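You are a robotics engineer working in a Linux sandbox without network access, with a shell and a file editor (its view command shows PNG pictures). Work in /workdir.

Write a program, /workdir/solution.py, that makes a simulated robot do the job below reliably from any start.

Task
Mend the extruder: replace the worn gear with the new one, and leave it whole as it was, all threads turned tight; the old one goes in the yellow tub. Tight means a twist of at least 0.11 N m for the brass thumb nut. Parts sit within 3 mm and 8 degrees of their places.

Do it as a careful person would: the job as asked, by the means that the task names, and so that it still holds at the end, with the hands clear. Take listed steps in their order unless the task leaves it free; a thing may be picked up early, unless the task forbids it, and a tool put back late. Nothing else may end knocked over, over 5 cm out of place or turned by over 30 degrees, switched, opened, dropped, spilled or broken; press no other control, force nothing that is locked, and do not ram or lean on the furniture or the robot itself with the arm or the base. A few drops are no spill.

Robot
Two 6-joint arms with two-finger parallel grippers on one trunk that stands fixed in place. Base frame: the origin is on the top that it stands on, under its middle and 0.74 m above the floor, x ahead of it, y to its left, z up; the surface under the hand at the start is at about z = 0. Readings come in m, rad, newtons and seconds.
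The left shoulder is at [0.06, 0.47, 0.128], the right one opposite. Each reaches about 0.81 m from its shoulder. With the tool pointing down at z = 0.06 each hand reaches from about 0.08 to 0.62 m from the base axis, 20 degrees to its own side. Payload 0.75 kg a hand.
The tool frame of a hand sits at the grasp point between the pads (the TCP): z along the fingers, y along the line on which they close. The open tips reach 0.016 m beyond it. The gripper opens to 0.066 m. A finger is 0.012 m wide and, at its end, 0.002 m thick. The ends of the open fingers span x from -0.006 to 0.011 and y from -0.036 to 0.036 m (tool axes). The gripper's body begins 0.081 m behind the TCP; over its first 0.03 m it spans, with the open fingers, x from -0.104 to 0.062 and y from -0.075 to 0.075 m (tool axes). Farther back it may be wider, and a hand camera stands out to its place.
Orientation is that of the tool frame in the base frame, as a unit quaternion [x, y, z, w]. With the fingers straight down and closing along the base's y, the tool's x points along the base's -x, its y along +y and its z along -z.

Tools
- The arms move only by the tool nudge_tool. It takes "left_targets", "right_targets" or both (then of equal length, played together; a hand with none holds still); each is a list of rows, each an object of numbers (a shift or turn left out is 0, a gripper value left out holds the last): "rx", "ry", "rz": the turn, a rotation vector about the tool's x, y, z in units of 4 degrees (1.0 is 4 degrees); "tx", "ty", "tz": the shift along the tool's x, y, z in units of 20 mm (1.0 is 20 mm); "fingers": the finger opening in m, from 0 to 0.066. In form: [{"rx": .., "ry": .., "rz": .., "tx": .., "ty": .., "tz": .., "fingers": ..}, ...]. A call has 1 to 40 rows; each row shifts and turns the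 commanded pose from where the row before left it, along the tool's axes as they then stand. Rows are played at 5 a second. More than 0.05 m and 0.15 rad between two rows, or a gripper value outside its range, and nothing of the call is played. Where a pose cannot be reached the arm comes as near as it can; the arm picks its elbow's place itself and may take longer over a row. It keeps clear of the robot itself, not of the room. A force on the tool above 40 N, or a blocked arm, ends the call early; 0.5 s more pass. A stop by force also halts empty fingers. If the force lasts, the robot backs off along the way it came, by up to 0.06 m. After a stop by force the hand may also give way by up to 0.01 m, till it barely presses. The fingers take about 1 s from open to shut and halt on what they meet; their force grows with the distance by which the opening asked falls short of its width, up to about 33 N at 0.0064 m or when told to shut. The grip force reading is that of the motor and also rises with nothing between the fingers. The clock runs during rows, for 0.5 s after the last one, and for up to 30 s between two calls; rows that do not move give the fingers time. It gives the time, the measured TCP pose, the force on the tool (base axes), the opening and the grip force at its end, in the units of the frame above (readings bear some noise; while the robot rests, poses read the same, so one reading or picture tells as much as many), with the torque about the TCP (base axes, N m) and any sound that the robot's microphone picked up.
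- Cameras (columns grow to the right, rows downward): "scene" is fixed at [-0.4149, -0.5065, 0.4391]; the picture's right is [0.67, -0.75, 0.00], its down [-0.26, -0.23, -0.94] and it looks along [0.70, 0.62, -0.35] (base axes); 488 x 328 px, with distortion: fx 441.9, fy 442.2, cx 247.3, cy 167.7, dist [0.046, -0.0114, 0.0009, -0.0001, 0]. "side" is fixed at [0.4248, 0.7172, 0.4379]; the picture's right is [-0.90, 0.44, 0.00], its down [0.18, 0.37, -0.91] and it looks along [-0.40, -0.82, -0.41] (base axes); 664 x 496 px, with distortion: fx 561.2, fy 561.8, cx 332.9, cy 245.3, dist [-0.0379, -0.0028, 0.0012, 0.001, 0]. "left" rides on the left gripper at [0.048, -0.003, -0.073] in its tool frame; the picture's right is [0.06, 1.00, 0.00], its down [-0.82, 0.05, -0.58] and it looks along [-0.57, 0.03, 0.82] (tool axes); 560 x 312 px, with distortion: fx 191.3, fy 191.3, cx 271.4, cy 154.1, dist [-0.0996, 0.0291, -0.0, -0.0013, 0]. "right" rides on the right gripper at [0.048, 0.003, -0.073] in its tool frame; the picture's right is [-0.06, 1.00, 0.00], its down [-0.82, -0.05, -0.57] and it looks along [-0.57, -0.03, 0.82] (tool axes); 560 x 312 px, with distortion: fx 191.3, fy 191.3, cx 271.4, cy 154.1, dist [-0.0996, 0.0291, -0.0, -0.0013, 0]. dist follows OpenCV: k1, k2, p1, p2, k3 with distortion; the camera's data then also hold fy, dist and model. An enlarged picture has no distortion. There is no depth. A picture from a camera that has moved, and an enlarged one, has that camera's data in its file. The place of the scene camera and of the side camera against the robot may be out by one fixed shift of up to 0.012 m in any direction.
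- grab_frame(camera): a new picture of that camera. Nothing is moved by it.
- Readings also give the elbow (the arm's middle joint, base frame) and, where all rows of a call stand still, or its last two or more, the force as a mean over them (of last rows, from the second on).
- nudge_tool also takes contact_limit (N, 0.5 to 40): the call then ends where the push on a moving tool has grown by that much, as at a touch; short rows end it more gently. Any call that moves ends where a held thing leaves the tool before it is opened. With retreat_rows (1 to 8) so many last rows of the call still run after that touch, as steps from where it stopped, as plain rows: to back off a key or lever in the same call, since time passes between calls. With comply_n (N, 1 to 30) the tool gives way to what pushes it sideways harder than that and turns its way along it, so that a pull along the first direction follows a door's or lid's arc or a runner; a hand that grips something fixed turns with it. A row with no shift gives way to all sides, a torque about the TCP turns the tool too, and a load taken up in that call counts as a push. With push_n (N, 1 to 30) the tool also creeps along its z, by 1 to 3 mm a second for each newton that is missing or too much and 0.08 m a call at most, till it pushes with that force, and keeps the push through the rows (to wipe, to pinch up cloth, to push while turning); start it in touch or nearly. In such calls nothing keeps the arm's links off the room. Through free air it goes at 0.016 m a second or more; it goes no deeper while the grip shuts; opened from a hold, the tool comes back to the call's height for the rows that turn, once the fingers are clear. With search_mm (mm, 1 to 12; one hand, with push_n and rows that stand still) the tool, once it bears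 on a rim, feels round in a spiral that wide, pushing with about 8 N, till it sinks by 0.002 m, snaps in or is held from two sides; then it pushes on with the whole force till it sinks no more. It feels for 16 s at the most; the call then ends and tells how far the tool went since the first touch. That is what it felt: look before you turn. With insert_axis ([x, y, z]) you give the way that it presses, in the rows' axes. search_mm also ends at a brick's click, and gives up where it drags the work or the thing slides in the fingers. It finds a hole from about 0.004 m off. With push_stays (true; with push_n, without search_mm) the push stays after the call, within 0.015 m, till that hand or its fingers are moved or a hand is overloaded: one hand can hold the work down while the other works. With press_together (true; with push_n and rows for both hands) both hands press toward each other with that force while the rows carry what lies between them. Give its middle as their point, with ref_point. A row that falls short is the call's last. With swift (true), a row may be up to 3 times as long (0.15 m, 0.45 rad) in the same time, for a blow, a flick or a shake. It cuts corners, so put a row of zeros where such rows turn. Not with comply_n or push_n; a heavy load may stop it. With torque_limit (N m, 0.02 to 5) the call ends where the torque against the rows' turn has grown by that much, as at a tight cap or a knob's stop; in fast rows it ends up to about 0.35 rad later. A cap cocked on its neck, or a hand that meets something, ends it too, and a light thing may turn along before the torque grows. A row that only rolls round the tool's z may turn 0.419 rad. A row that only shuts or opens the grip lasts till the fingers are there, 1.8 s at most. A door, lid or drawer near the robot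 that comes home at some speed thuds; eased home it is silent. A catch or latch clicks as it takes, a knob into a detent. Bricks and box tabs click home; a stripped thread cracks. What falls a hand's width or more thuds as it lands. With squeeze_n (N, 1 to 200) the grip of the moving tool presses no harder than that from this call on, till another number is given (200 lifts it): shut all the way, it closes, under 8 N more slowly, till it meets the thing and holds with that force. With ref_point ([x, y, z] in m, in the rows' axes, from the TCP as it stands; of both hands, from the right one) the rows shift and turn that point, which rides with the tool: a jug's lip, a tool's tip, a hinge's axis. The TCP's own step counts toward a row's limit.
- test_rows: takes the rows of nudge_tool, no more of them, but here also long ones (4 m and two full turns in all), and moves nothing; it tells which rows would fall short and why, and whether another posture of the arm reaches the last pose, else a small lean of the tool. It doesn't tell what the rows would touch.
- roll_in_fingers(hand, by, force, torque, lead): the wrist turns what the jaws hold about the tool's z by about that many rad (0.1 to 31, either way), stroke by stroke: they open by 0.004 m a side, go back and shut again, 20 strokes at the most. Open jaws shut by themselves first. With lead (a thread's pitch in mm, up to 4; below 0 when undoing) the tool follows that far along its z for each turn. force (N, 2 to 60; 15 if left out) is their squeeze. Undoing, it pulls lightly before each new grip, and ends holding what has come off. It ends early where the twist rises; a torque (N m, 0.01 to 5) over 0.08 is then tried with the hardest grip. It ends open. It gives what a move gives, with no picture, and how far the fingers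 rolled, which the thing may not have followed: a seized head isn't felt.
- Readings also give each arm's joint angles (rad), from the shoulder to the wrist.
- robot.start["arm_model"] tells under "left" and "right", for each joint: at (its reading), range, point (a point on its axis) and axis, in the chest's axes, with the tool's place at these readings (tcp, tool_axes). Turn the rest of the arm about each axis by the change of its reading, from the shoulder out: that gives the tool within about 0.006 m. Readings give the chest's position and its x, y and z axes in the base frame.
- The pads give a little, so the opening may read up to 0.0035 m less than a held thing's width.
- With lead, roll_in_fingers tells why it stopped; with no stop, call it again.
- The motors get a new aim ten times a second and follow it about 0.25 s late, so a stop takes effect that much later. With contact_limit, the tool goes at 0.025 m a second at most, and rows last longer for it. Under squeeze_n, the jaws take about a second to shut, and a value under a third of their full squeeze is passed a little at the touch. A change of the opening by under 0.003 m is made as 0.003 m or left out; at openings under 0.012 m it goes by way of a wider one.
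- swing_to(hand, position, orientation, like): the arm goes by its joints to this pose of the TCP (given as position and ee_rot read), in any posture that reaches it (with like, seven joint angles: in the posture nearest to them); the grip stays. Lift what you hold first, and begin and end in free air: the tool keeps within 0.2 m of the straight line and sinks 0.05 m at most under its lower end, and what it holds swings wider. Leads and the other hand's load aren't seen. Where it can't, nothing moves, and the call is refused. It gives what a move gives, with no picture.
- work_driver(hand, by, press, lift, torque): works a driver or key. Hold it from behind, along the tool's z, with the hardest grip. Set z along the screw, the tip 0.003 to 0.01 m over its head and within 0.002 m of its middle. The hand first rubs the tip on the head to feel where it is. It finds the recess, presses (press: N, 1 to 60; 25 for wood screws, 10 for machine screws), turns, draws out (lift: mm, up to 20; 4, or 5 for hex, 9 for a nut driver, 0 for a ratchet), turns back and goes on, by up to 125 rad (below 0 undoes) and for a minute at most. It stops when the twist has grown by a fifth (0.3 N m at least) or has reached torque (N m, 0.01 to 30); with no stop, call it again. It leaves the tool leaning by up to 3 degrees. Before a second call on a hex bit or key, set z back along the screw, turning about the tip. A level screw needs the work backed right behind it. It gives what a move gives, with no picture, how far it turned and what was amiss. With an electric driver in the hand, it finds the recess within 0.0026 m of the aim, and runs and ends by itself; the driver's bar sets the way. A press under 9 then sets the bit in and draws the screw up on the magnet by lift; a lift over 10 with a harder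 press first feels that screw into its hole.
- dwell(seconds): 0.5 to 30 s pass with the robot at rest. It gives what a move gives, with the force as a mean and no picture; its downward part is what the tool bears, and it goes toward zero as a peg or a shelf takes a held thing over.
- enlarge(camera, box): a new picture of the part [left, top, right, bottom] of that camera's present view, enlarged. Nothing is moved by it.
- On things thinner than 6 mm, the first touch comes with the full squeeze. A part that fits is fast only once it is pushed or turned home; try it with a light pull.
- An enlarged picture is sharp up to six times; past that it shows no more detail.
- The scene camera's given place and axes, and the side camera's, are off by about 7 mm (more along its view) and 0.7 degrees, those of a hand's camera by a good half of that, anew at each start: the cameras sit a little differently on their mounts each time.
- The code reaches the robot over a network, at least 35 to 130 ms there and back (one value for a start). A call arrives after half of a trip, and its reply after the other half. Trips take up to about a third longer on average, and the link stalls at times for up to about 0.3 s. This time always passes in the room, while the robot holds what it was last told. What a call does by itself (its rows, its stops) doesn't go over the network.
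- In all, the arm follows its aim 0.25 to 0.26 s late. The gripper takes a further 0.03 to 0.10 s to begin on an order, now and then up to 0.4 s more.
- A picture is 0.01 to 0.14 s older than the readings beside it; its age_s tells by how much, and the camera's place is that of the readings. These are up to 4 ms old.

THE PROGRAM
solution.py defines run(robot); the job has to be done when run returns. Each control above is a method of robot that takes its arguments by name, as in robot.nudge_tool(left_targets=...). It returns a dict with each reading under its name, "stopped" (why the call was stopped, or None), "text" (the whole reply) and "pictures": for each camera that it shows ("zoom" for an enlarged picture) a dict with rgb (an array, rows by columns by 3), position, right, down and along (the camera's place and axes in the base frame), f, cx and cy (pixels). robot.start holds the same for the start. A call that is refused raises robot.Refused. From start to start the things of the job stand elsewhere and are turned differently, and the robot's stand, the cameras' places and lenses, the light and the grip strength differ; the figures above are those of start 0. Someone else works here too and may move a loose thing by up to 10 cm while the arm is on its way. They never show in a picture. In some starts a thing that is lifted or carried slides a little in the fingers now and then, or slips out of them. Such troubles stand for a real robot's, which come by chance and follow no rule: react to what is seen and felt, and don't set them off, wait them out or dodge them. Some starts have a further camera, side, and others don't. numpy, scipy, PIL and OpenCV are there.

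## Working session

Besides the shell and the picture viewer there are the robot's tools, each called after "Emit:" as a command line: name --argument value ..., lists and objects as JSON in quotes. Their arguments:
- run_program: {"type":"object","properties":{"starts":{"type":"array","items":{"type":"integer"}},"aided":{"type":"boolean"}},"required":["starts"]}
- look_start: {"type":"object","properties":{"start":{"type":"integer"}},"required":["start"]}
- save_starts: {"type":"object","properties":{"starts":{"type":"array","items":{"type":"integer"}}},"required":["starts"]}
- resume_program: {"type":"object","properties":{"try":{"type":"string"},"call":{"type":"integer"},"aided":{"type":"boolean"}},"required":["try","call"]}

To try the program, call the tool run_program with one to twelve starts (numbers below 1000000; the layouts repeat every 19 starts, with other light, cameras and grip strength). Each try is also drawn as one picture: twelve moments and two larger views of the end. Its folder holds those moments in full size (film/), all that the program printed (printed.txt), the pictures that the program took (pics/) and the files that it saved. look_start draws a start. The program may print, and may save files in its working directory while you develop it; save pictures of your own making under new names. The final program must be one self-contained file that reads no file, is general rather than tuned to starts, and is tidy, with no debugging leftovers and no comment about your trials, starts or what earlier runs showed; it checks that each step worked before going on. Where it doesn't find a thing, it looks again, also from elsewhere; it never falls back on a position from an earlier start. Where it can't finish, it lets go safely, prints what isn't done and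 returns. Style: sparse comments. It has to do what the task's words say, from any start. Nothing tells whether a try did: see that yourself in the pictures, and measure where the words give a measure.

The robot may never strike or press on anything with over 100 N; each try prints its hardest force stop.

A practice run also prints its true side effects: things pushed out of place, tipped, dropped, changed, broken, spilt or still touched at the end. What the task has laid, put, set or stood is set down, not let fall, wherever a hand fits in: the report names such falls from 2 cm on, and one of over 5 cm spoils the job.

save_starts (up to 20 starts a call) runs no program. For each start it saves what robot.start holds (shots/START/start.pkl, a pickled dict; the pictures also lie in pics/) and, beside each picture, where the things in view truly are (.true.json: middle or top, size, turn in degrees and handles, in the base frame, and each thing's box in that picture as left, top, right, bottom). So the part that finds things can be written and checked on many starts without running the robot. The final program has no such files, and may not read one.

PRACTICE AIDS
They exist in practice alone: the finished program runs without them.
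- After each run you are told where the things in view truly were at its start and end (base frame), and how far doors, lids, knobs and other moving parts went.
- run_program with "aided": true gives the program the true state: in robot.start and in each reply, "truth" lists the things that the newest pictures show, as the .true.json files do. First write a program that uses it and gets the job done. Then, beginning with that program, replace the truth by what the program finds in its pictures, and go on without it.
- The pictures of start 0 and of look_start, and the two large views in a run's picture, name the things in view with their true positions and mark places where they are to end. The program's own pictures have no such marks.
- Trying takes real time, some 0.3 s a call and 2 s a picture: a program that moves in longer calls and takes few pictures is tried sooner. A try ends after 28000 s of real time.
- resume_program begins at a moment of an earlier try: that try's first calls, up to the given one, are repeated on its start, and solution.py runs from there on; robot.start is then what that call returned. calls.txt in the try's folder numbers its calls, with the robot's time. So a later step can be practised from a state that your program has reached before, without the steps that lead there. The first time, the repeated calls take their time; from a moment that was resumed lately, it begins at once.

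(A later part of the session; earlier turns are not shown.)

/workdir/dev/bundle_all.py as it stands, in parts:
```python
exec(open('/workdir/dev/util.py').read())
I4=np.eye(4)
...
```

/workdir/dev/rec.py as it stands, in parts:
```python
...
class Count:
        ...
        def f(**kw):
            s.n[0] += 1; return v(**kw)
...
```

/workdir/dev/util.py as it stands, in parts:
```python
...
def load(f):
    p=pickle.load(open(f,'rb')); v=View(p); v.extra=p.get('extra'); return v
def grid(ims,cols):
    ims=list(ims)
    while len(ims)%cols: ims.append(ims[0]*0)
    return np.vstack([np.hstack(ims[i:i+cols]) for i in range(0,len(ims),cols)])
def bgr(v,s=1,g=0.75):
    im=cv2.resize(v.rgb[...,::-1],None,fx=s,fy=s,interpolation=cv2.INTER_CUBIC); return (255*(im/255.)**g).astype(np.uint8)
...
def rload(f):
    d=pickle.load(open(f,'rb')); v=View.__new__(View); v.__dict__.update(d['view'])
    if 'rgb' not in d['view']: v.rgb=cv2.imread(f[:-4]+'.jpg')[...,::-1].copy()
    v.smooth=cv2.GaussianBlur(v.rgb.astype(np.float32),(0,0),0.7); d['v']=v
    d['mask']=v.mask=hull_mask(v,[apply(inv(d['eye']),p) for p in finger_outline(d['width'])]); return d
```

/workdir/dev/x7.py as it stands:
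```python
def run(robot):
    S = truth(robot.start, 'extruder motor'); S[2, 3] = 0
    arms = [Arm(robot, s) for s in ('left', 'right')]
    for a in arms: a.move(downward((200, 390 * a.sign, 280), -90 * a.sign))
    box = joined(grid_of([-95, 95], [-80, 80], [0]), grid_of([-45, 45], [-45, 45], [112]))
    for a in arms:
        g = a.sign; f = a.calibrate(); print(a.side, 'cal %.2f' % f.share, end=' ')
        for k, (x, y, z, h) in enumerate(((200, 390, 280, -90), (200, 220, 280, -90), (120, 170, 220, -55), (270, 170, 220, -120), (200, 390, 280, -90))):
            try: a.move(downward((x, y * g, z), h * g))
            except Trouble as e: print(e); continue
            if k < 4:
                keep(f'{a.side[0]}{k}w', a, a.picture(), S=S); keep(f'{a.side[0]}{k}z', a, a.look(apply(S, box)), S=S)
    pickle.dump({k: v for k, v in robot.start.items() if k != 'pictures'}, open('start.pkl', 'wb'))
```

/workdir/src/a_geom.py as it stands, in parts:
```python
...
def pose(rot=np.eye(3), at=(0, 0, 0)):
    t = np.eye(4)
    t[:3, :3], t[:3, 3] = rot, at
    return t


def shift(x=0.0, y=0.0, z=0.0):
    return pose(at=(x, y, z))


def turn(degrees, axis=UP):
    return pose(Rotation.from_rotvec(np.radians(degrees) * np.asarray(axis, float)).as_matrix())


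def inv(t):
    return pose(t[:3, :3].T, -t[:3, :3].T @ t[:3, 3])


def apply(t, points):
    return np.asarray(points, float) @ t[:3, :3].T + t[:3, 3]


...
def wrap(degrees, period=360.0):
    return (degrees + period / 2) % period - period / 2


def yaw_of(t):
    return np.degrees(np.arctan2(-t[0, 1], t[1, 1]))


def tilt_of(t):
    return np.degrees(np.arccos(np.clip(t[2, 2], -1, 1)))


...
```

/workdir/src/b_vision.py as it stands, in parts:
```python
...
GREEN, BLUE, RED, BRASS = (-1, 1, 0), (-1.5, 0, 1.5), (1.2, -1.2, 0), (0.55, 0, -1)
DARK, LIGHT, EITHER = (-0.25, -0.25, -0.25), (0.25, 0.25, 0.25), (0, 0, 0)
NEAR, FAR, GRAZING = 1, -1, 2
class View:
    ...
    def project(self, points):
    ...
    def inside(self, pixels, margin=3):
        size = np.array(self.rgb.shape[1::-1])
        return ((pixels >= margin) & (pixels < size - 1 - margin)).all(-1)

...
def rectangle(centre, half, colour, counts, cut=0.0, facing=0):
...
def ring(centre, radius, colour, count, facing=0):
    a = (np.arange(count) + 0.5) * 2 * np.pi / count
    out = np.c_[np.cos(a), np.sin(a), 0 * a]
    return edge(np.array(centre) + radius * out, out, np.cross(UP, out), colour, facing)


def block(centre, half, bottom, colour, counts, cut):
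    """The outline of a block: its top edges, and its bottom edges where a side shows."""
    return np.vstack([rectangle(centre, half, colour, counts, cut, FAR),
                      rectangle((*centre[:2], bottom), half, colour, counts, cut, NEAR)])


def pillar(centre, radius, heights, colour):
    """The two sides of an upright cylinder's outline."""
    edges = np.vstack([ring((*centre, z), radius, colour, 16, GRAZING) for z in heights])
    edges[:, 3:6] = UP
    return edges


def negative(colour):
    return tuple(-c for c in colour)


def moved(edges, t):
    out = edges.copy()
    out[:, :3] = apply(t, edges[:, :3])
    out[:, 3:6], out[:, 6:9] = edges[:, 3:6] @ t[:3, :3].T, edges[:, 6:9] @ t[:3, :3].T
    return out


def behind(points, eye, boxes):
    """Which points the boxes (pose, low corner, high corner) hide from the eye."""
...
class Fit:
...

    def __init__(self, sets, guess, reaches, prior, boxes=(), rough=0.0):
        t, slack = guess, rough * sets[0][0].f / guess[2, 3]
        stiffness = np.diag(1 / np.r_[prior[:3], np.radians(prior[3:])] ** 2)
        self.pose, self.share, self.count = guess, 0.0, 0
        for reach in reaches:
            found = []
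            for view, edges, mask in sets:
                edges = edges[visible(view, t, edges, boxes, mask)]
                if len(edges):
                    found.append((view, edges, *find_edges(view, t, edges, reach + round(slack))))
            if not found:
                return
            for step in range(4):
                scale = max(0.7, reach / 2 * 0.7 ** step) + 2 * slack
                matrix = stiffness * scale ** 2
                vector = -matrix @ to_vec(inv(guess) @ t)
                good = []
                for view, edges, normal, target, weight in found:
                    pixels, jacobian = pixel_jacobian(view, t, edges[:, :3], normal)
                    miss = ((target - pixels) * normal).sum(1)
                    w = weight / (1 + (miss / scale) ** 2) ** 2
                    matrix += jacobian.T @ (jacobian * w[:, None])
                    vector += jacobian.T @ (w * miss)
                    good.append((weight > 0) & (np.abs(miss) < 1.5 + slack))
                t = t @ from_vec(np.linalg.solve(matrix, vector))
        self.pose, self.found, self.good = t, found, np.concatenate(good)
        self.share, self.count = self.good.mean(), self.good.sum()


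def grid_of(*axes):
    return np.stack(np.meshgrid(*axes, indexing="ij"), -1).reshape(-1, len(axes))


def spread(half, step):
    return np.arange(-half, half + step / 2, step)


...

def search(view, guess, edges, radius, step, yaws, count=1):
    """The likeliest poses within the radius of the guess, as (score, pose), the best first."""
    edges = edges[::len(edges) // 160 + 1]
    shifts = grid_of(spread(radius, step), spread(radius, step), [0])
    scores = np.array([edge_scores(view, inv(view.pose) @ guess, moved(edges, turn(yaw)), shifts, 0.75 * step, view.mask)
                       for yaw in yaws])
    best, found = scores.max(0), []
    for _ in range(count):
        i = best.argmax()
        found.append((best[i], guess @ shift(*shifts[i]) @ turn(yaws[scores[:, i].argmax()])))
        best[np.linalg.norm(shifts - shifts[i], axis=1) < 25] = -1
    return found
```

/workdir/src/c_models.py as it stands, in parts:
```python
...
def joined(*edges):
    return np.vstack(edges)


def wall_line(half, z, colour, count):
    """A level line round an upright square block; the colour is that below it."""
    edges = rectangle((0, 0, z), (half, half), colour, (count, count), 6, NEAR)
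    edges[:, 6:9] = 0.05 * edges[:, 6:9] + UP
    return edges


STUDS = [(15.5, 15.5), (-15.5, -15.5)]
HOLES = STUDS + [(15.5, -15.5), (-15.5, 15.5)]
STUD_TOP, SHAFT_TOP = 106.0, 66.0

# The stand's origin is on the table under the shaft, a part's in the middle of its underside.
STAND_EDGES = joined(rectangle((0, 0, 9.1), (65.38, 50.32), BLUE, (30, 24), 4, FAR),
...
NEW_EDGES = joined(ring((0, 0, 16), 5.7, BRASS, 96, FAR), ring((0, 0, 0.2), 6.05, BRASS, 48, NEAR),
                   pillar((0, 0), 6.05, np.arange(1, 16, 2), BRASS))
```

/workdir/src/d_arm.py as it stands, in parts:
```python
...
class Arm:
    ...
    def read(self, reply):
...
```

View /workdir/pics/m.png

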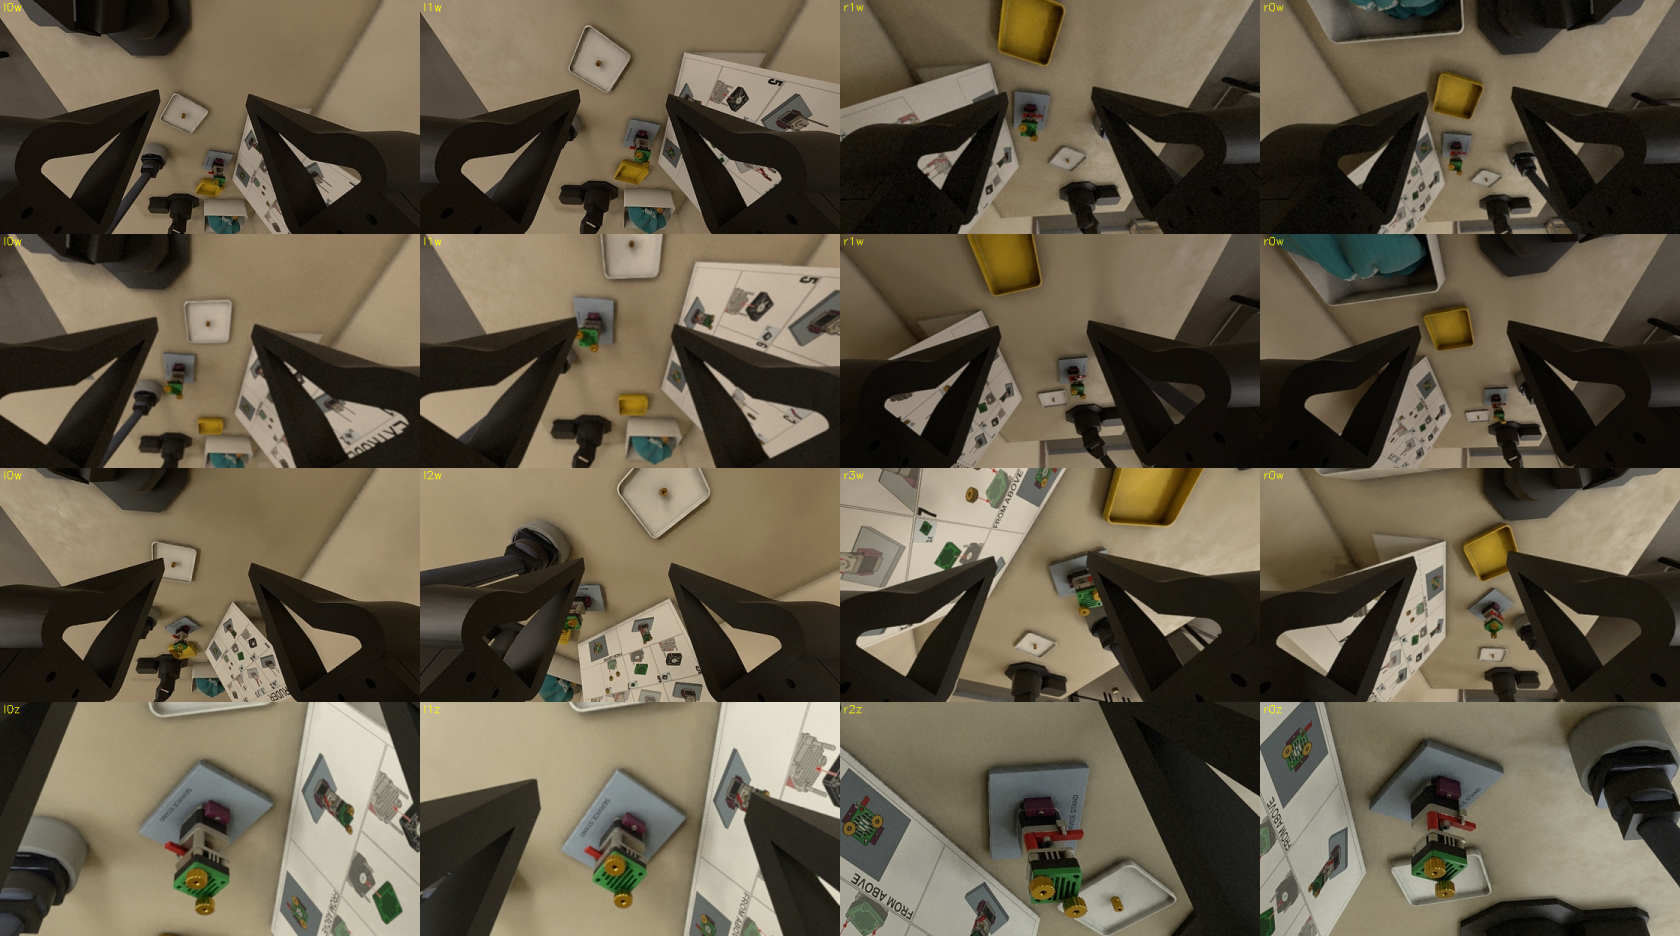

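```bash
cd /workdir; cat >> src/c_models.py <<'E'
TUB_EDGES = block((0, 0, 29), (60, 60), 2, BRASS, (16, 16), 12)
E
cat > /tmp/t.py <<'E'
exec(open('/workdir/dev/util.py').read())
import time
L=pickle.load(open('dev/layouts.pkl','rb'))
COARSE=joined(block((0,0,9.1),(65.4,50.3),2,BLUE,(14,12),4),moved(block((0,0,5.5),(20.85,20.85),0,GREEN,(8,8),4),shift(z=92)))
for s in (19,20,21,22,24,27,28,29,31,32,35,36):
    out=''
    for n in ('l0w','l1w','r0w','r1w'):
        d=rload(f'runs/017_start{s}/{n}.pkl'); v=d['v']; l=L[s%19]
        def rep(c,name):
            T=1000*np.array(l[name]['centre'][:2]); e=[np.linalg.norm(p[:2,3]-T) for _,p in c]; k=int(np.argmin(e))
            return '%d:%.2f/%.2f e%2d'%(k,c[k][0],max(x[0] for i,x in enumerate(c) if i!=k and e[i]>70) if any(x>70 for i,x in enumerate(e) if i!=k) else 0,e[k])
        t0=time.time()
        out+=' |'+n[:2]+' S'+rep(search(v,shift(220,0),COARSE,210,7,np.arange(0,180,15),3),'extruder motor')
        if n[0]=='l': out+=' G'+rep(search(v,shift(220,250,4),NEW_EDGES[::4],250,3,[0],4),'spare part dish')
        else: out+=' T'+rep(search(v,shift(220,-250),TUB_EDGES,210,7,np.arange(0,90,10),3),'yellow tub')
    print(s,out,'%.1f'%(time.time()-t0))
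d=rload('runs/017_start24/l1w.pkl'); im=bgr(d['v']); im[d['mask']>0,2]=160; cv2.imwrite('pics/m.png',im)
E
python3 /tmp/t.py
```

```text
19  |l0 S2:0.51/0.00 e15 G0:0.90/0.46 e17 |l1 S0:0.82/0.00 e13 G0:1.00/0.40 e26 |r0 S1:0.48/0.42 e42 T1:0.56/0.00 e 5 |r1 S2:0.37/0.00 e 8 T2:0.49/0.00 e19 3.7
20  |l0 S0:0.81/0.00 e26 G2:0.34/0.85 e312 |l1 S0:0.86/0.00 e18 G0:1.00/0.39 e 7 |r0 S1:0.50/0.00 e32 T0:0.61/0.00 e42 |r1 S2:0.33/0.00 e33 T1:0.44/0.42 e21 3.8
21  |l0 S2:0.38/0.68 e71 G0:0.93/0.81 e41 |l1 S0:0.74/0.41 e46 G0:1.00/0.48 e29 |r0 S0:0.75/0.00 e25 T0:0.93/0.55 e12 |r1 S2:0.47/0.49 e14 T0:0.61/0.43 e 4 4.0
22  |l0 S1:0.63/0.41 e31 G0:0.88/0.32 e20 |l1 S1:0.54/0.00 e 9 G0:0.99/0.78 e18 |r0 S0:0.84/0.00 e25 T0:0.63/0.41 e16 |r1 S0:0.80/0.00 e16 T0:0.67/0.00 e 6 4.4
24  |l0 S2:0.39/0.00 e41 G0:0.92/0.47 e23 |l1 S0:0.81/0.00 e26 G0:1.00/0.48 e14 |r0 S0:0.65/0.00 e 5 T0:1.00/0.00 e 9 |r1 S0:0.82/0.00 e13 T2:0.39/0.00 e13 3.3
27  |l0 S0:0.75/0.41 e64 G0:1.00/0.68 e28 |l1 S2:0.40/0.40 e31 G0:1.00/0.53 e26 |r0 S2:0.43/0.00 e20 T0:0.78/0.00 e12 |r1 S0:0.65/0.00 e 8 T0:0.45/0.35 e11 3.7
28  |l0 S1:0.44/0.00 e11 G0:0.90/0.58 e10 |l1 S1:0.44/0.00 e11 G0:1.00/0.59 e12 |r0 S2:0.40/0.00 e10 T0:0.98/0.00 e21 |r1 S1:0.45/0.00 e14 T1:0.41/0.00 e13 3.7
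29  |l0 S1:0.51/0.41 e21 G1:0.53/0.61 e33 |l1 S0:0.69/0.00 e23 G0:1.00/0.66 e24 |r0 S0:0.58/0.00 e23 T0:0.98/0.00 e20 |r1 S0:0.63/0.00 e17 T0:0.95/0.00 e14 3.8
31  |l0 S0:0.69/0.00 e16 G0:0.99/0.53 e18 |l1 S0:0.78/0.00 e30 G0:1.00/0.40 e23 |r0 S0:0.64/0.00 e26 T0:1.00/0.00 e25 |r1 S0:0.59/0.39 e26 T0:0.45/0.39 e22 5.6
32  |l0 S0:0.80/0.38 e15 G0:0.84/0.46 e 5 |l1 S0:0.77/0.00 e10 G0:0.98/0.69 e 7 |r0 S1:0.38/0.54 e82 T0:0.83/0.00 e19 |r1 S2:0.34/0.45 e47 T0:0.67/0.00 e17 3.5
35  |l0 S0:0.71/0.37 e23 G0:0.96/0.67 e16 |l1 S1:0.42/0.38 e17 G1:0.50/0.52 e82 |r0 S0:0.61/0.51 e53 T0:0.90/0.46 e28 |r1 S0:0.77/0.32 e41 T0:0.99/0.00 e29 3.6
36  |l0 S0:0.61/0.42 e58 G0:0.81/0.63 e29 |l1 S1:0.45/0.43 e18 G0:0.97/0.49 e31 |r0 S0:0.65/0.45 e19 T0:0.92/0.00 e17 |r1 S1:0.45/0.00 e 9 T0:0.80/0.00 e14 3.5
```

View /workdir/pics/m.png

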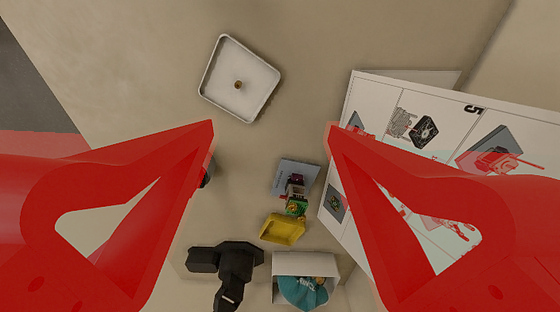

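```bash
cd /workdir; python3 - <<'E'
s=open('src/b_vision.py').read()
s=s.replace('''def search(view, guess, edges, radius, step, yaws, count=1):
    """The likeliest poses within the radius of the guess, as (score, pose), the best first."""
    edges = edges[::len(edges) // 160 + 1]
''','''def search(view, guess, edges, radius, step, yaws, count=1):
    """The likeliest poses within the radius of the guess, as (score, pose), the best first."""
    edges = edges[::len(edges) // 160 + 1]
    apart = max(25, np.abs(edges[:, :2]).max())
''').replace("axis=1) < 25] = -1","axis=1) < apart] = -1")
s+='''

def match(view, model, guess, doubt, hiding=()):
    """The model's pose in the picture, or None. The doubt is that of the guess: across, up, tilt and yaw.

    Hiding lists boxes, placed in the room, that stand before it."""
    across, up, tilt, yaw = doubt
    boxes = model.boxes + [(inv(guess) @ t, low, high) for t, low, high in hiding]
    outline = model.outline[~behind(model.outline[:, :3], (inv(guess) @ view.pose)[:3, 3], boxes)]
    if len(outline) < 10:
        return None
    step = np.clip(across / 8, 0.75, model.step)
    yaws = spread(min(yaw, model.period / 2), 4) if model.period and yaw >= 4 else [0]
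    t = inv(view.pose) @ search(view, guess, outline, across, step, yaws)[0][1]
    prior = (across, across, up, tilt, tilt, yaw if model.period else 0.01)
    reach = np.clip((step + 0.3 * up + 0.01 * tilt * model.height) * view.f / t[2, 3], 5, 16)
    fit = Fit([(view, model.outline, view.mask)], t, np.round(np.geomspace(reach, 4, 4)), prior, boxes, model.rough)
    fit = Fit([(view, model.edges, view.mask)], t, (4, 3, 3), prior, boxes, model.rough, fit.pose)
    return view.pose @ fit.pose if fit.share > 0.65 and fit.count > model.least else None
'''
s=s.replace('''boxes=(), rough=0.0):
        t, slack = guess, rough''','''boxes=(), rough=0.0, start=None):
        t = guess if start is None else start
        slack = rough''')
open('src/b_vision.py','w').write(s)
s=open('src/c_models.py').read()
i=s.index('# The stand\'s origin')
s=s[:i]+'''
class Model:
    """What a thing looks like. Its origin is in the middle of its underside.

    The outline serves for searching, in steps of at most `step`; it repeats every `period` degrees (0: round)."""

    def __init__(self, name, half, height, period, step, outline, details=(), boxes=(), rough=0.0, least=25):
        self.name, self.half, self.height, self.period, self.step = name, half, height, period, step
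        self.outline, self.edges = outline, joined(outline, *details)
        self.boxes, self.rough, self.least = list(boxes), rough, least

    def corners(self, margin=0.0):
        side = self.half + margin
        return grid_of((-side, side), (-side, side), (0, self.height))


SINK = Model("heat sink", 21, 12, 180, 1.25, joined(
    *[ring((*h, 10.9), 4.52, LIGHT, 12) for h in HOLES], *[ring((*h, 10.8), 2.43, DARK, 12) for h in HOLES],
    *[rectangle((0, 4.87 * i, 11.35), (21.05 if abs(i) < 2 else 10.06, 0.93), LIGHT, (5, 1), 0.75)
      for i in range(-4, 5)]), least=70)
FAN = Model("fan", 21, 10, 90, 4, joined(block((0, 0, 9.05), (20.91, 20.91), -0.3, DARK, (16, 16), 4),
                                         ring((0, 0, 8.9), 8.07, LIGHT, 24)),
            [ring((0, 0, 8.9), 2.29, BLUE, 12)], least=45)
GUARD = Model("guard", 21, 6, 180, 4, block((0, 0, 5.47), (20.85, 20.85), 0.15, GREEN, (16, 16), 4),
              [rectangle((0, 4.98 * i, 6), ((16.8, 15.8, 10.8, 8.8)[abs(i)], 1.41), negative(GREEN), (6, 1), 1)
               for i in range(-3, 4)], least=60)
NUT = Model("thumb nut", 10, 13, 0, 3, joined(ring((0, 0, 12.3), 9.6, BRASS, 96, FAR),
                                              ring((0, 0, 4.2), 9.6, BRASS, 96, NEAR)), rough=0.4, least=40)
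WORN = Model("worn gear", 6, 16, 0, 3, joined(ring((0, 0, 15), 6.17, BLUE, 64, FAR),
                                              ring((0, 0, 5.7), 6.17, BLUE, 64, NEAR),
                                              pillar((0, 0), 6.17, (7, 9, 11, 13), BLUE)))
NEW = Model("new gear", 6, 16, 0, 3, joined(ring((0, 0, 16), 5.7, BRASS, 96, FAR),
                                            ring((0, 0, 0.2), 6.05, BRASS, 48, NEAR),
                                            pillar((0, 0), 6.05, np.arange(1, 16, 2), BRASS)), rough=0.35, least=35)
TUB = Model("yellow tub", 60, 30, 90, 7, block((0, 0, 29), (60, 60), 2, BRASS, (16, 16), 12), rough=1.0, least=35)

CLAMPS = (26.42, -26.42)
STAND_OUTLINE = joined(rectangle((0, 0, 9.1), (65.38, 50.32), BLUE, (30, 24), 4, FAR),
                       *[block((x, 0, 28.6), (4.57, 13.87), 10, RED, (4, 12), 1.5) for x in CLAMPS])
STAND_DETAILS = joined(*[ring((x, 0, 31.1), 0.95, DARK, 6) for x in CLAMPS],
                       rectangle((0, 0, 48.8), (21.03, 21.03), negative(BLUE), (12, 12), 5, FAR),
                       wall_line(21.03, 41.3, DARK, 12))
POST_DETAILS = joined(*[ring((*s, 69.3), 5.4, EITHER, 16, FAR) for s in STUDS],
                      *[pillar(s, 5.4, (60, 63, 66, 69), EITHER) for s in STUDS])
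STUD_DETAILS = joined(*[pillar(s, 1.74, np.arange(74, 93, 2), EITHER) for s in STUDS])


def stand_model(mounted):
    """The stand with the motor and these (model, pose) pairs on it."""
    outline, details = [STAND_OUTLINE], [STAND_DETAILS, STUD_DETAILS]
    boxes = [(np.eye(4), (-20.3, -20.3, 10), (20.3, 20.3, 48.3))]
    boxes += [(shift(*s), (-1.1, -1.1, 70), (1.1, 1.1, STUD_TOP)) for s in STUDS]
    plates = [(model, t) for model, t in mounted if model.period]
    for model, t in plates[-1:] + [m for m in mounted if m[0] is NUT]:
        edges = moved(model.edges[::3 if model is NUT else 1], t)
        first = len(model.outline) if model in (FAN, GUARD) else 0
        outline.append(edges[:first])
        details.append(edges[first:])
        boxes.append((t, (-6.7, -6.7, 4.5), (6.7, 6.7, 12)) if model is NUT else
                     (t, (-20.3, -20.3, 70 - t[2, 3]), (20.3, 20.3, model.height - 1.4)))
    if not plates:
        details.append(POST_DETAILS)
    return Model("extruder", 66, 111, 180, 7, joined(*outline), details, boxes, least=60)
'''
open('src/c_models.py','w').write(s)
E
cat > /tmp/t.py <<'E'
exec(open('/workdir/dev/util.py').read())
import time
M=stand_model([(SINK,shift(z=70)),(FAN,shift(z=82)),(GUARD,shift(z=92))]+[(NUT,shift(*s,98)) for s in STUDS])
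F0=Fit; last=[None]
class Fit(F0):
    def __init__(s,*a,**k): F0.__init__(s,*a,**k); last[0]=s
res={}
for s in (19,20,21,22,24,27,28,29,31,32,35,36):
    out=''
    for n in ('l0','l1','r0','r1'):
        d=rload(f'runs/017_start{s}/{n}w.pkl'); z=rload(f'runs/017_start{s}/{n}z.pkl')
        c=search(d['v'],shift(220,0),M.outline,210,7,np.arange(0,180,15),3)
        e=[np.linalg.norm(p[:2,3]-d['S'][:2,3]) for _,p in c]; k=int(np.argmin(e))
        P=match(z['v'],M,c[k][1],(24,15,4,16)); f=last[0]; W=z['v'].pose@f.pose
        out+=' |%s %d %.2f/%.2f %s%.2f n%d z%+3.0f t%.1f y%+.0f'%(n,k,c[k][0],max([x[0] for i,x in enumerate(c) if i!=k]),'' if P is not None else 'X',f.share,f.count,W[2,3],tilt_of(W),wrap(yaw_of(W)-yaw_of(d['S']),180))
    print(s,out)
E
time python3 /tmp/t.py
```

```text
19  |l0 0 0.74/0.30 0.82 n262 z+15 t4.3 y+2 |l1 0 0.73/0.38 0.93 n289 z +3 t3.8 y+2 |r0 0 0.53/0.23 0.84 n269 z+28 t5.1 y-2 |r1 0 0.51/0.28 0.87 n266 z+14 t4.6 y-2
20  |l0 0 0.62/0.24 0.82 n267 z-12 t0.4 y-1 |l1 0 0.67/0.32 0.90 n284 z-10 t0.7 y-1 |r0 0 0.49/0.21 0.82 n255 z+22 t5.5 y+3 |r1 0 0.48/0.26 X0.37 n115 z-24 t1.3 y-88
21  |l0 1 0.30/0.54 X0.14 n48 z+16 t3.6 y-84 |l1 0 0.56/0.41 0.78 n234 z-14 t3.4 y+3 |r0 0 0.65/0.33 0.84 n256 z -1 t1.9 y+4 |r1 0 0.54/0.34 0.91 n282 z -6 t1.4 y+4
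22  |l0 1 0.26/0.61 X0.27 n83 z +3 t5.2 y+2 |l1 0 0.61/0.34 0.82 n271 z+10 t3.3 y+3 |r0 0 0.66/0.26 0.83 n261 z -4 t2.1 y+2 |r1 0 0.58/0.23 0.85 n254 z -6 t1.5 y+1
24  |l0 0 0.59/0.32 0.80 n241 z -9 t1.8 y+3 |l1 0 0.64/0.39 0.86 n261 z +1 t2.2 y+3 |r0 0 0.63/0.30 0.89 n289 z +0 t2.0 y+0 |r1 0 0.73/0.27 0.91 n296 z +4 t2.2 y+0
27  |l0 2 0.29/0.59 X0.17 n51 z +4 t2.7 y+21 |l1 1 0.32/0.60 X0.16 n50 z +2 t2.5 y+73 |r0 0 0.64/0.34 0.93 n284 z +6 t2.6 y+2 |r1 0 0.51/0.28 0.91 n283 z +3 t2.0 y+2
28  |l0 0 0.55/0.36 0.85 n257 z +8 t2.5 y-0 |l1 0 0.51/0.30 0.92 n275 z +4 t2.1 y+0 |r0 0 0.55/0.24 0.83 n245 z -7 t2.7 y-2 |r1 0 0.62/0.32 0.92 n278 z +1 t3.1 y-2
29  |l0 0 0.56/0.43 0.93 n303 z+15 t3.7 y-3 |l1 0 0.53/0.31 0.97 n321 z +5 t3.6 y-3 |r0 0 0.47/0.19 0.82 n273 z -7 t2.5 y-1 |r1 0 0.57/0.32 0.91 n294 z -1 t2.7 y-1
31  |l0 0 0.54/0.29 0.82 n253 z -6 t3.5 y+2 |l1 0 0.60/0.32 0.93 n281 z-11 t3.0 y+2 |r0 0 0.54/0.32 0.89 n291 z-10 t3.3 y-1 |r1 0 0.46/0.30 0.89 n284 z -6 t3.1 y-1
32  |l0 0 0.61/0.32 0.90 n272 z +1 t1.5 y+2 |l1 0 0.52/0.22 0.90 n244 z -1 t1.2 y+2 |r0 1 0.30/0.38 X0.15 n51 z +4 t3.2 y+4 |r1 1 0.30/0.53 X0.18 n54 z -4 t3.8 y+5
35  |l0 0 0.54/0.34 0.86 n260 z +4 t3.4 y+0 |l1 0 0.57/0.37 0.91 n277 z+10 t3.9 y+1 |r0 1 0.25/0.56 X0.12 n38 z +4 t3.0 y-18 |r1 0 0.67/0.27 0.91 n300 z-14 t3.2 y-3
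36  |l0 0 0.42/0.15 0.76 n194 z+34 t5.6 y-1 |l1 0 0.51/0.43 0.83 n253 z+19 t5.1 y-0 |r0 0 0.62/0.27 0.86 n259 z -0 t2.3 y-1 |r1 0 0.65/0.30 0.92 n278 z +2 t2.5 y-1
real	2m7.513s
user	1m48.933s
sys	0m11.279s
```

```bash
cd /workdir; python3 - <<'E'
s=open('src/c_models.py').read()
s=s.replace('''
CLAMPS = ''','''DISH = Model("dish", 60, 12, 90, 7, rectangle((0, 0, 11), (60, 60), negative(BRASS), (16, 16), 12), rough=1.0, least=35)

CLAMPS = ''')
open('src/c_models.py','w').write(s)
E
cat > src/e_table.py <<'E'


# ---------------------------------------------------------------- free places

class Table:
    """A map of where the table top is bare, and of where nothing tall stands on it."""

    LOW, CELL = np.array([-200.0, -600.0]), 5.0

    def __init__(self):
        self.points = grid_of(np.arange(-200, 600, self.CELL), np.arange(-600, 600, self.CELL), [0]).reshape(160, 240, 3)
        self.bare = np.zeros((160, 240), bool)
        self.low = self.bare.copy()

    def add_view(self, view):
        tone = np.log(cv2.GaussianBlur(view.smooth, (0, 0), 1.0) + 4)
        tone[..., :2] -= tone[..., 2:]
        seen = apply(inv(view.pose), self.points)
        pixels = view.project(seen)
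        ok = view.inside(pixels) & (seen[..., 2] > 0)
        u, v = pixels[ok].round().astype(int).T
        ok[ok] = view.mask[v, u] == 0
        u, v = pixels[ok].round().astype(int).T
        tone = tone[v, u]
        usual = tone[np.linalg.norm(self.points[ok][:, :2] - view.pose[:2, 3], axis=1) < 300]
        usual = np.median(usual[usual[:, 0] > np.percentile(usual[:, 0], 40)], axis=0)
        off = tone - usual
        self.bare[ok] |= (off[:, 0] > -0.1) & (off[:, 0] < 0.25) & (np.abs(off[:, 1] - 0.65 * off[:, 0]) < 0.07) & (off[:, 2] > -0.7)

    def covered(self, t, half):
        return (np.abs(apply(inv(t), self.points)[..., :2]) < half).all(-1)

    def gaps(self, blocked):
        return self.CELL * cv2.distanceTransform(np.uint8(~blocked), cv2.DIST_L2, 5)

    def at(self, grid, points):
        index = np.clip(((points[..., :2] - self.LOW) / self.CELL).round().astype(int), 0, np.array(grid.shape) - 1)
        return grid[index[..., 0], index[..., 1]]
E
cat > /tmp/t.py <<'E'
exec(open('/workdir/dev/util.py').read())
M=stand_model([(SINK,shift(z=70)),(FAN,shift(z=82)),(GUARD,shift(z=92))]+[(NUT,shift(*s,98)) for s in STUDS])
L=pickle.load(open('dev/layouts.pkl','rb'))
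if not os.path.exists('/tmp/views.pkl'):
  V={}
  for s in (19,20,21,22,24,27,28,29,31,32,35,36):
    V[s]=[]
    for n in ('l0','l1','r0','r1'):
        d=rload(f'runs/017_start{s}/{n}w.pkl'); z=rload(f'runs/017_start{s}/{n}z.pkl')
        c=search(d['v'],shift(220,0),M.outline,210,7,np.arange(0,180,15),1)
        P=match(z['v'],M,c[0][1],(24,15,4,90))
        if P is None: print(s,n,'none'); continue
        if abs(wrap(yaw_of(P)-yaw_of(d['S'])))>90: P=P@turn(180)
        V[s].append((n,d['S']@inv(P)@d['v'].pose,d['S']))
  pickle.dump(V,open('/tmp/views.pkl','wb'))
V=pickle.load(open('/tmp/views.pkl','rb')); ims=[]
for s in V:
    T=Table(); out=''
    for n,P,S in V[s]:
        v=rload(f'runs/017_start{s}/{n}w.pkl')['v']; v.pose=P; T.add_view(v)
        m,nm=(DISH,'spare part dish') if n[0]=='l' else (TUB,'yellow tub')
        c=search(v,shift(220,250 if n[0]=='l' else -250),m.outline,200,7,np.arange(0,90,10),2); l=L[s%19][nm]
        W=match(v,m,c[0][1],(12,3,.5,12))
        out+=' |%s %.2f/%.2f '%(n,c[0][0],c[1][0])+('none' if W is None else '%s %.0f'%((W[:3,3]-[1000*l['centre'][0],1000*l['centre'][1],0]).round(),wrap(yaw_of(W)-l['yaw'],90)))
    print(s,out)
    ims.append(cv2.resize(np.uint8(T.bare[::-1,::-1])*200,None,fx=1.7,fy=1.7,interpolation=0))
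cv2.imwrite('pics/m.png',grid(ims,4))
E
time python3 /tmp/t.py
```

```text
20 r0 none
19  |l0 0.47/0.27 [2. 3. 4.] -1 |l1 0.46/0.35 [0. 0. 2.] -0 |r0 0.84/0.52 [ 2. -0.  1.] 0 |r1 0.92/0.31 [ 0. -2.  4.] -0
20  |l0 0.41/0.21 [-1.  5.  3.] -0 |l1 0.47/0.21 [2. 2. 4.] -1 |r1 0.74/0.28 [ 2. -0.  2.] 1
21  |l0 0.53/0.29 [-3.  4.  4.] 0 |l1 0.58/0.30 [-1.  2.  5.] -0 |r0 0.92/0.53 [ 3. -0.  0.] -0 |r1 0.64/0.44 [-0. -1.  0.] -1
22  |l0 0.61/0.19 [-1.  9.  5.] -1 |l1 0.50/0.22 [-2.  2.  5.] -0 |r0 0.63/0.39 [ 0.  4. -3.] 0 |r1 0.68/0.30 [ 2.  1. -1.] -0
24  |l0 0.52/0.23 [-5.  1.  3.] 1 |l1 0.49/0.35 [-2.  1.  4.] 0 |r0 0.90/0.35 [ 3.  0. -0.] 1 |r1 0.64/0.34 [1. 0. 1.] -0
27  |l0 0.50/0.22 [-1.  1.  1.] 1 |l1 0.31/0.17 [-3.  1.  3.] 0 |r0 0.78/0.37 [-1.  2. -3.] -1 |r1 0.47/0.35 none
28  |l0 0.61/0.59 [-2.  5.  5.] 1 |l1 0.50/0.45 [162. -83.   0.] -9 |r0 0.96/0.35 [ 2. -1.  2.] 1 |r1 0.59/0.31 [-0. -0.  2.] -0
29  |l0 0.53/0.48 [-116. -155.    1.] 11 |l1 0.50/0.45 [-1.  2.  2.] -0 |r0 0.99/0.28 [ 3.  2. -3.] 0 |r1 0.91/0.27 [-0. -3.  4.] 0
31  |l0 0.60/0.21 [-1.  5.  5.] -1 |l1 0.37/0.26 [-1.  3.  3.] -1 |r0 0.96/0.35 [ 3.  3. -3.] -0 |r1 0.42/0.38 none
32  |l0 0.53/0.51 [ -99. -166.    1.] -6 |l1 0.56/0.44 [201. -84.  -0.] -4 |r0 0.97/0.37 [ 1. -1.  1.] 1 |r1 0.64/0.22 [ 0. -2.  4.] 1
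35  |l0 0.59/0.24 [-6.  4.  6.] 0 |l1 0.50/0.34 none |r0 0.99/0.45 [ 1.  1. -3.] 0 |r1 0.99/0.35 [ 1. -1. -0.] -0
36  |l0 0.51/0.32 [-1.  0.  0.] 1 |l1 0.46/0.37 none |r0 0.96/0.30 [-2.  0. -3.] 0 |r1 0.77/0.32 [ 1. -2.  3.] -0
real	3m53.416s
user	3m8.308s
sys	0m16.948s
```

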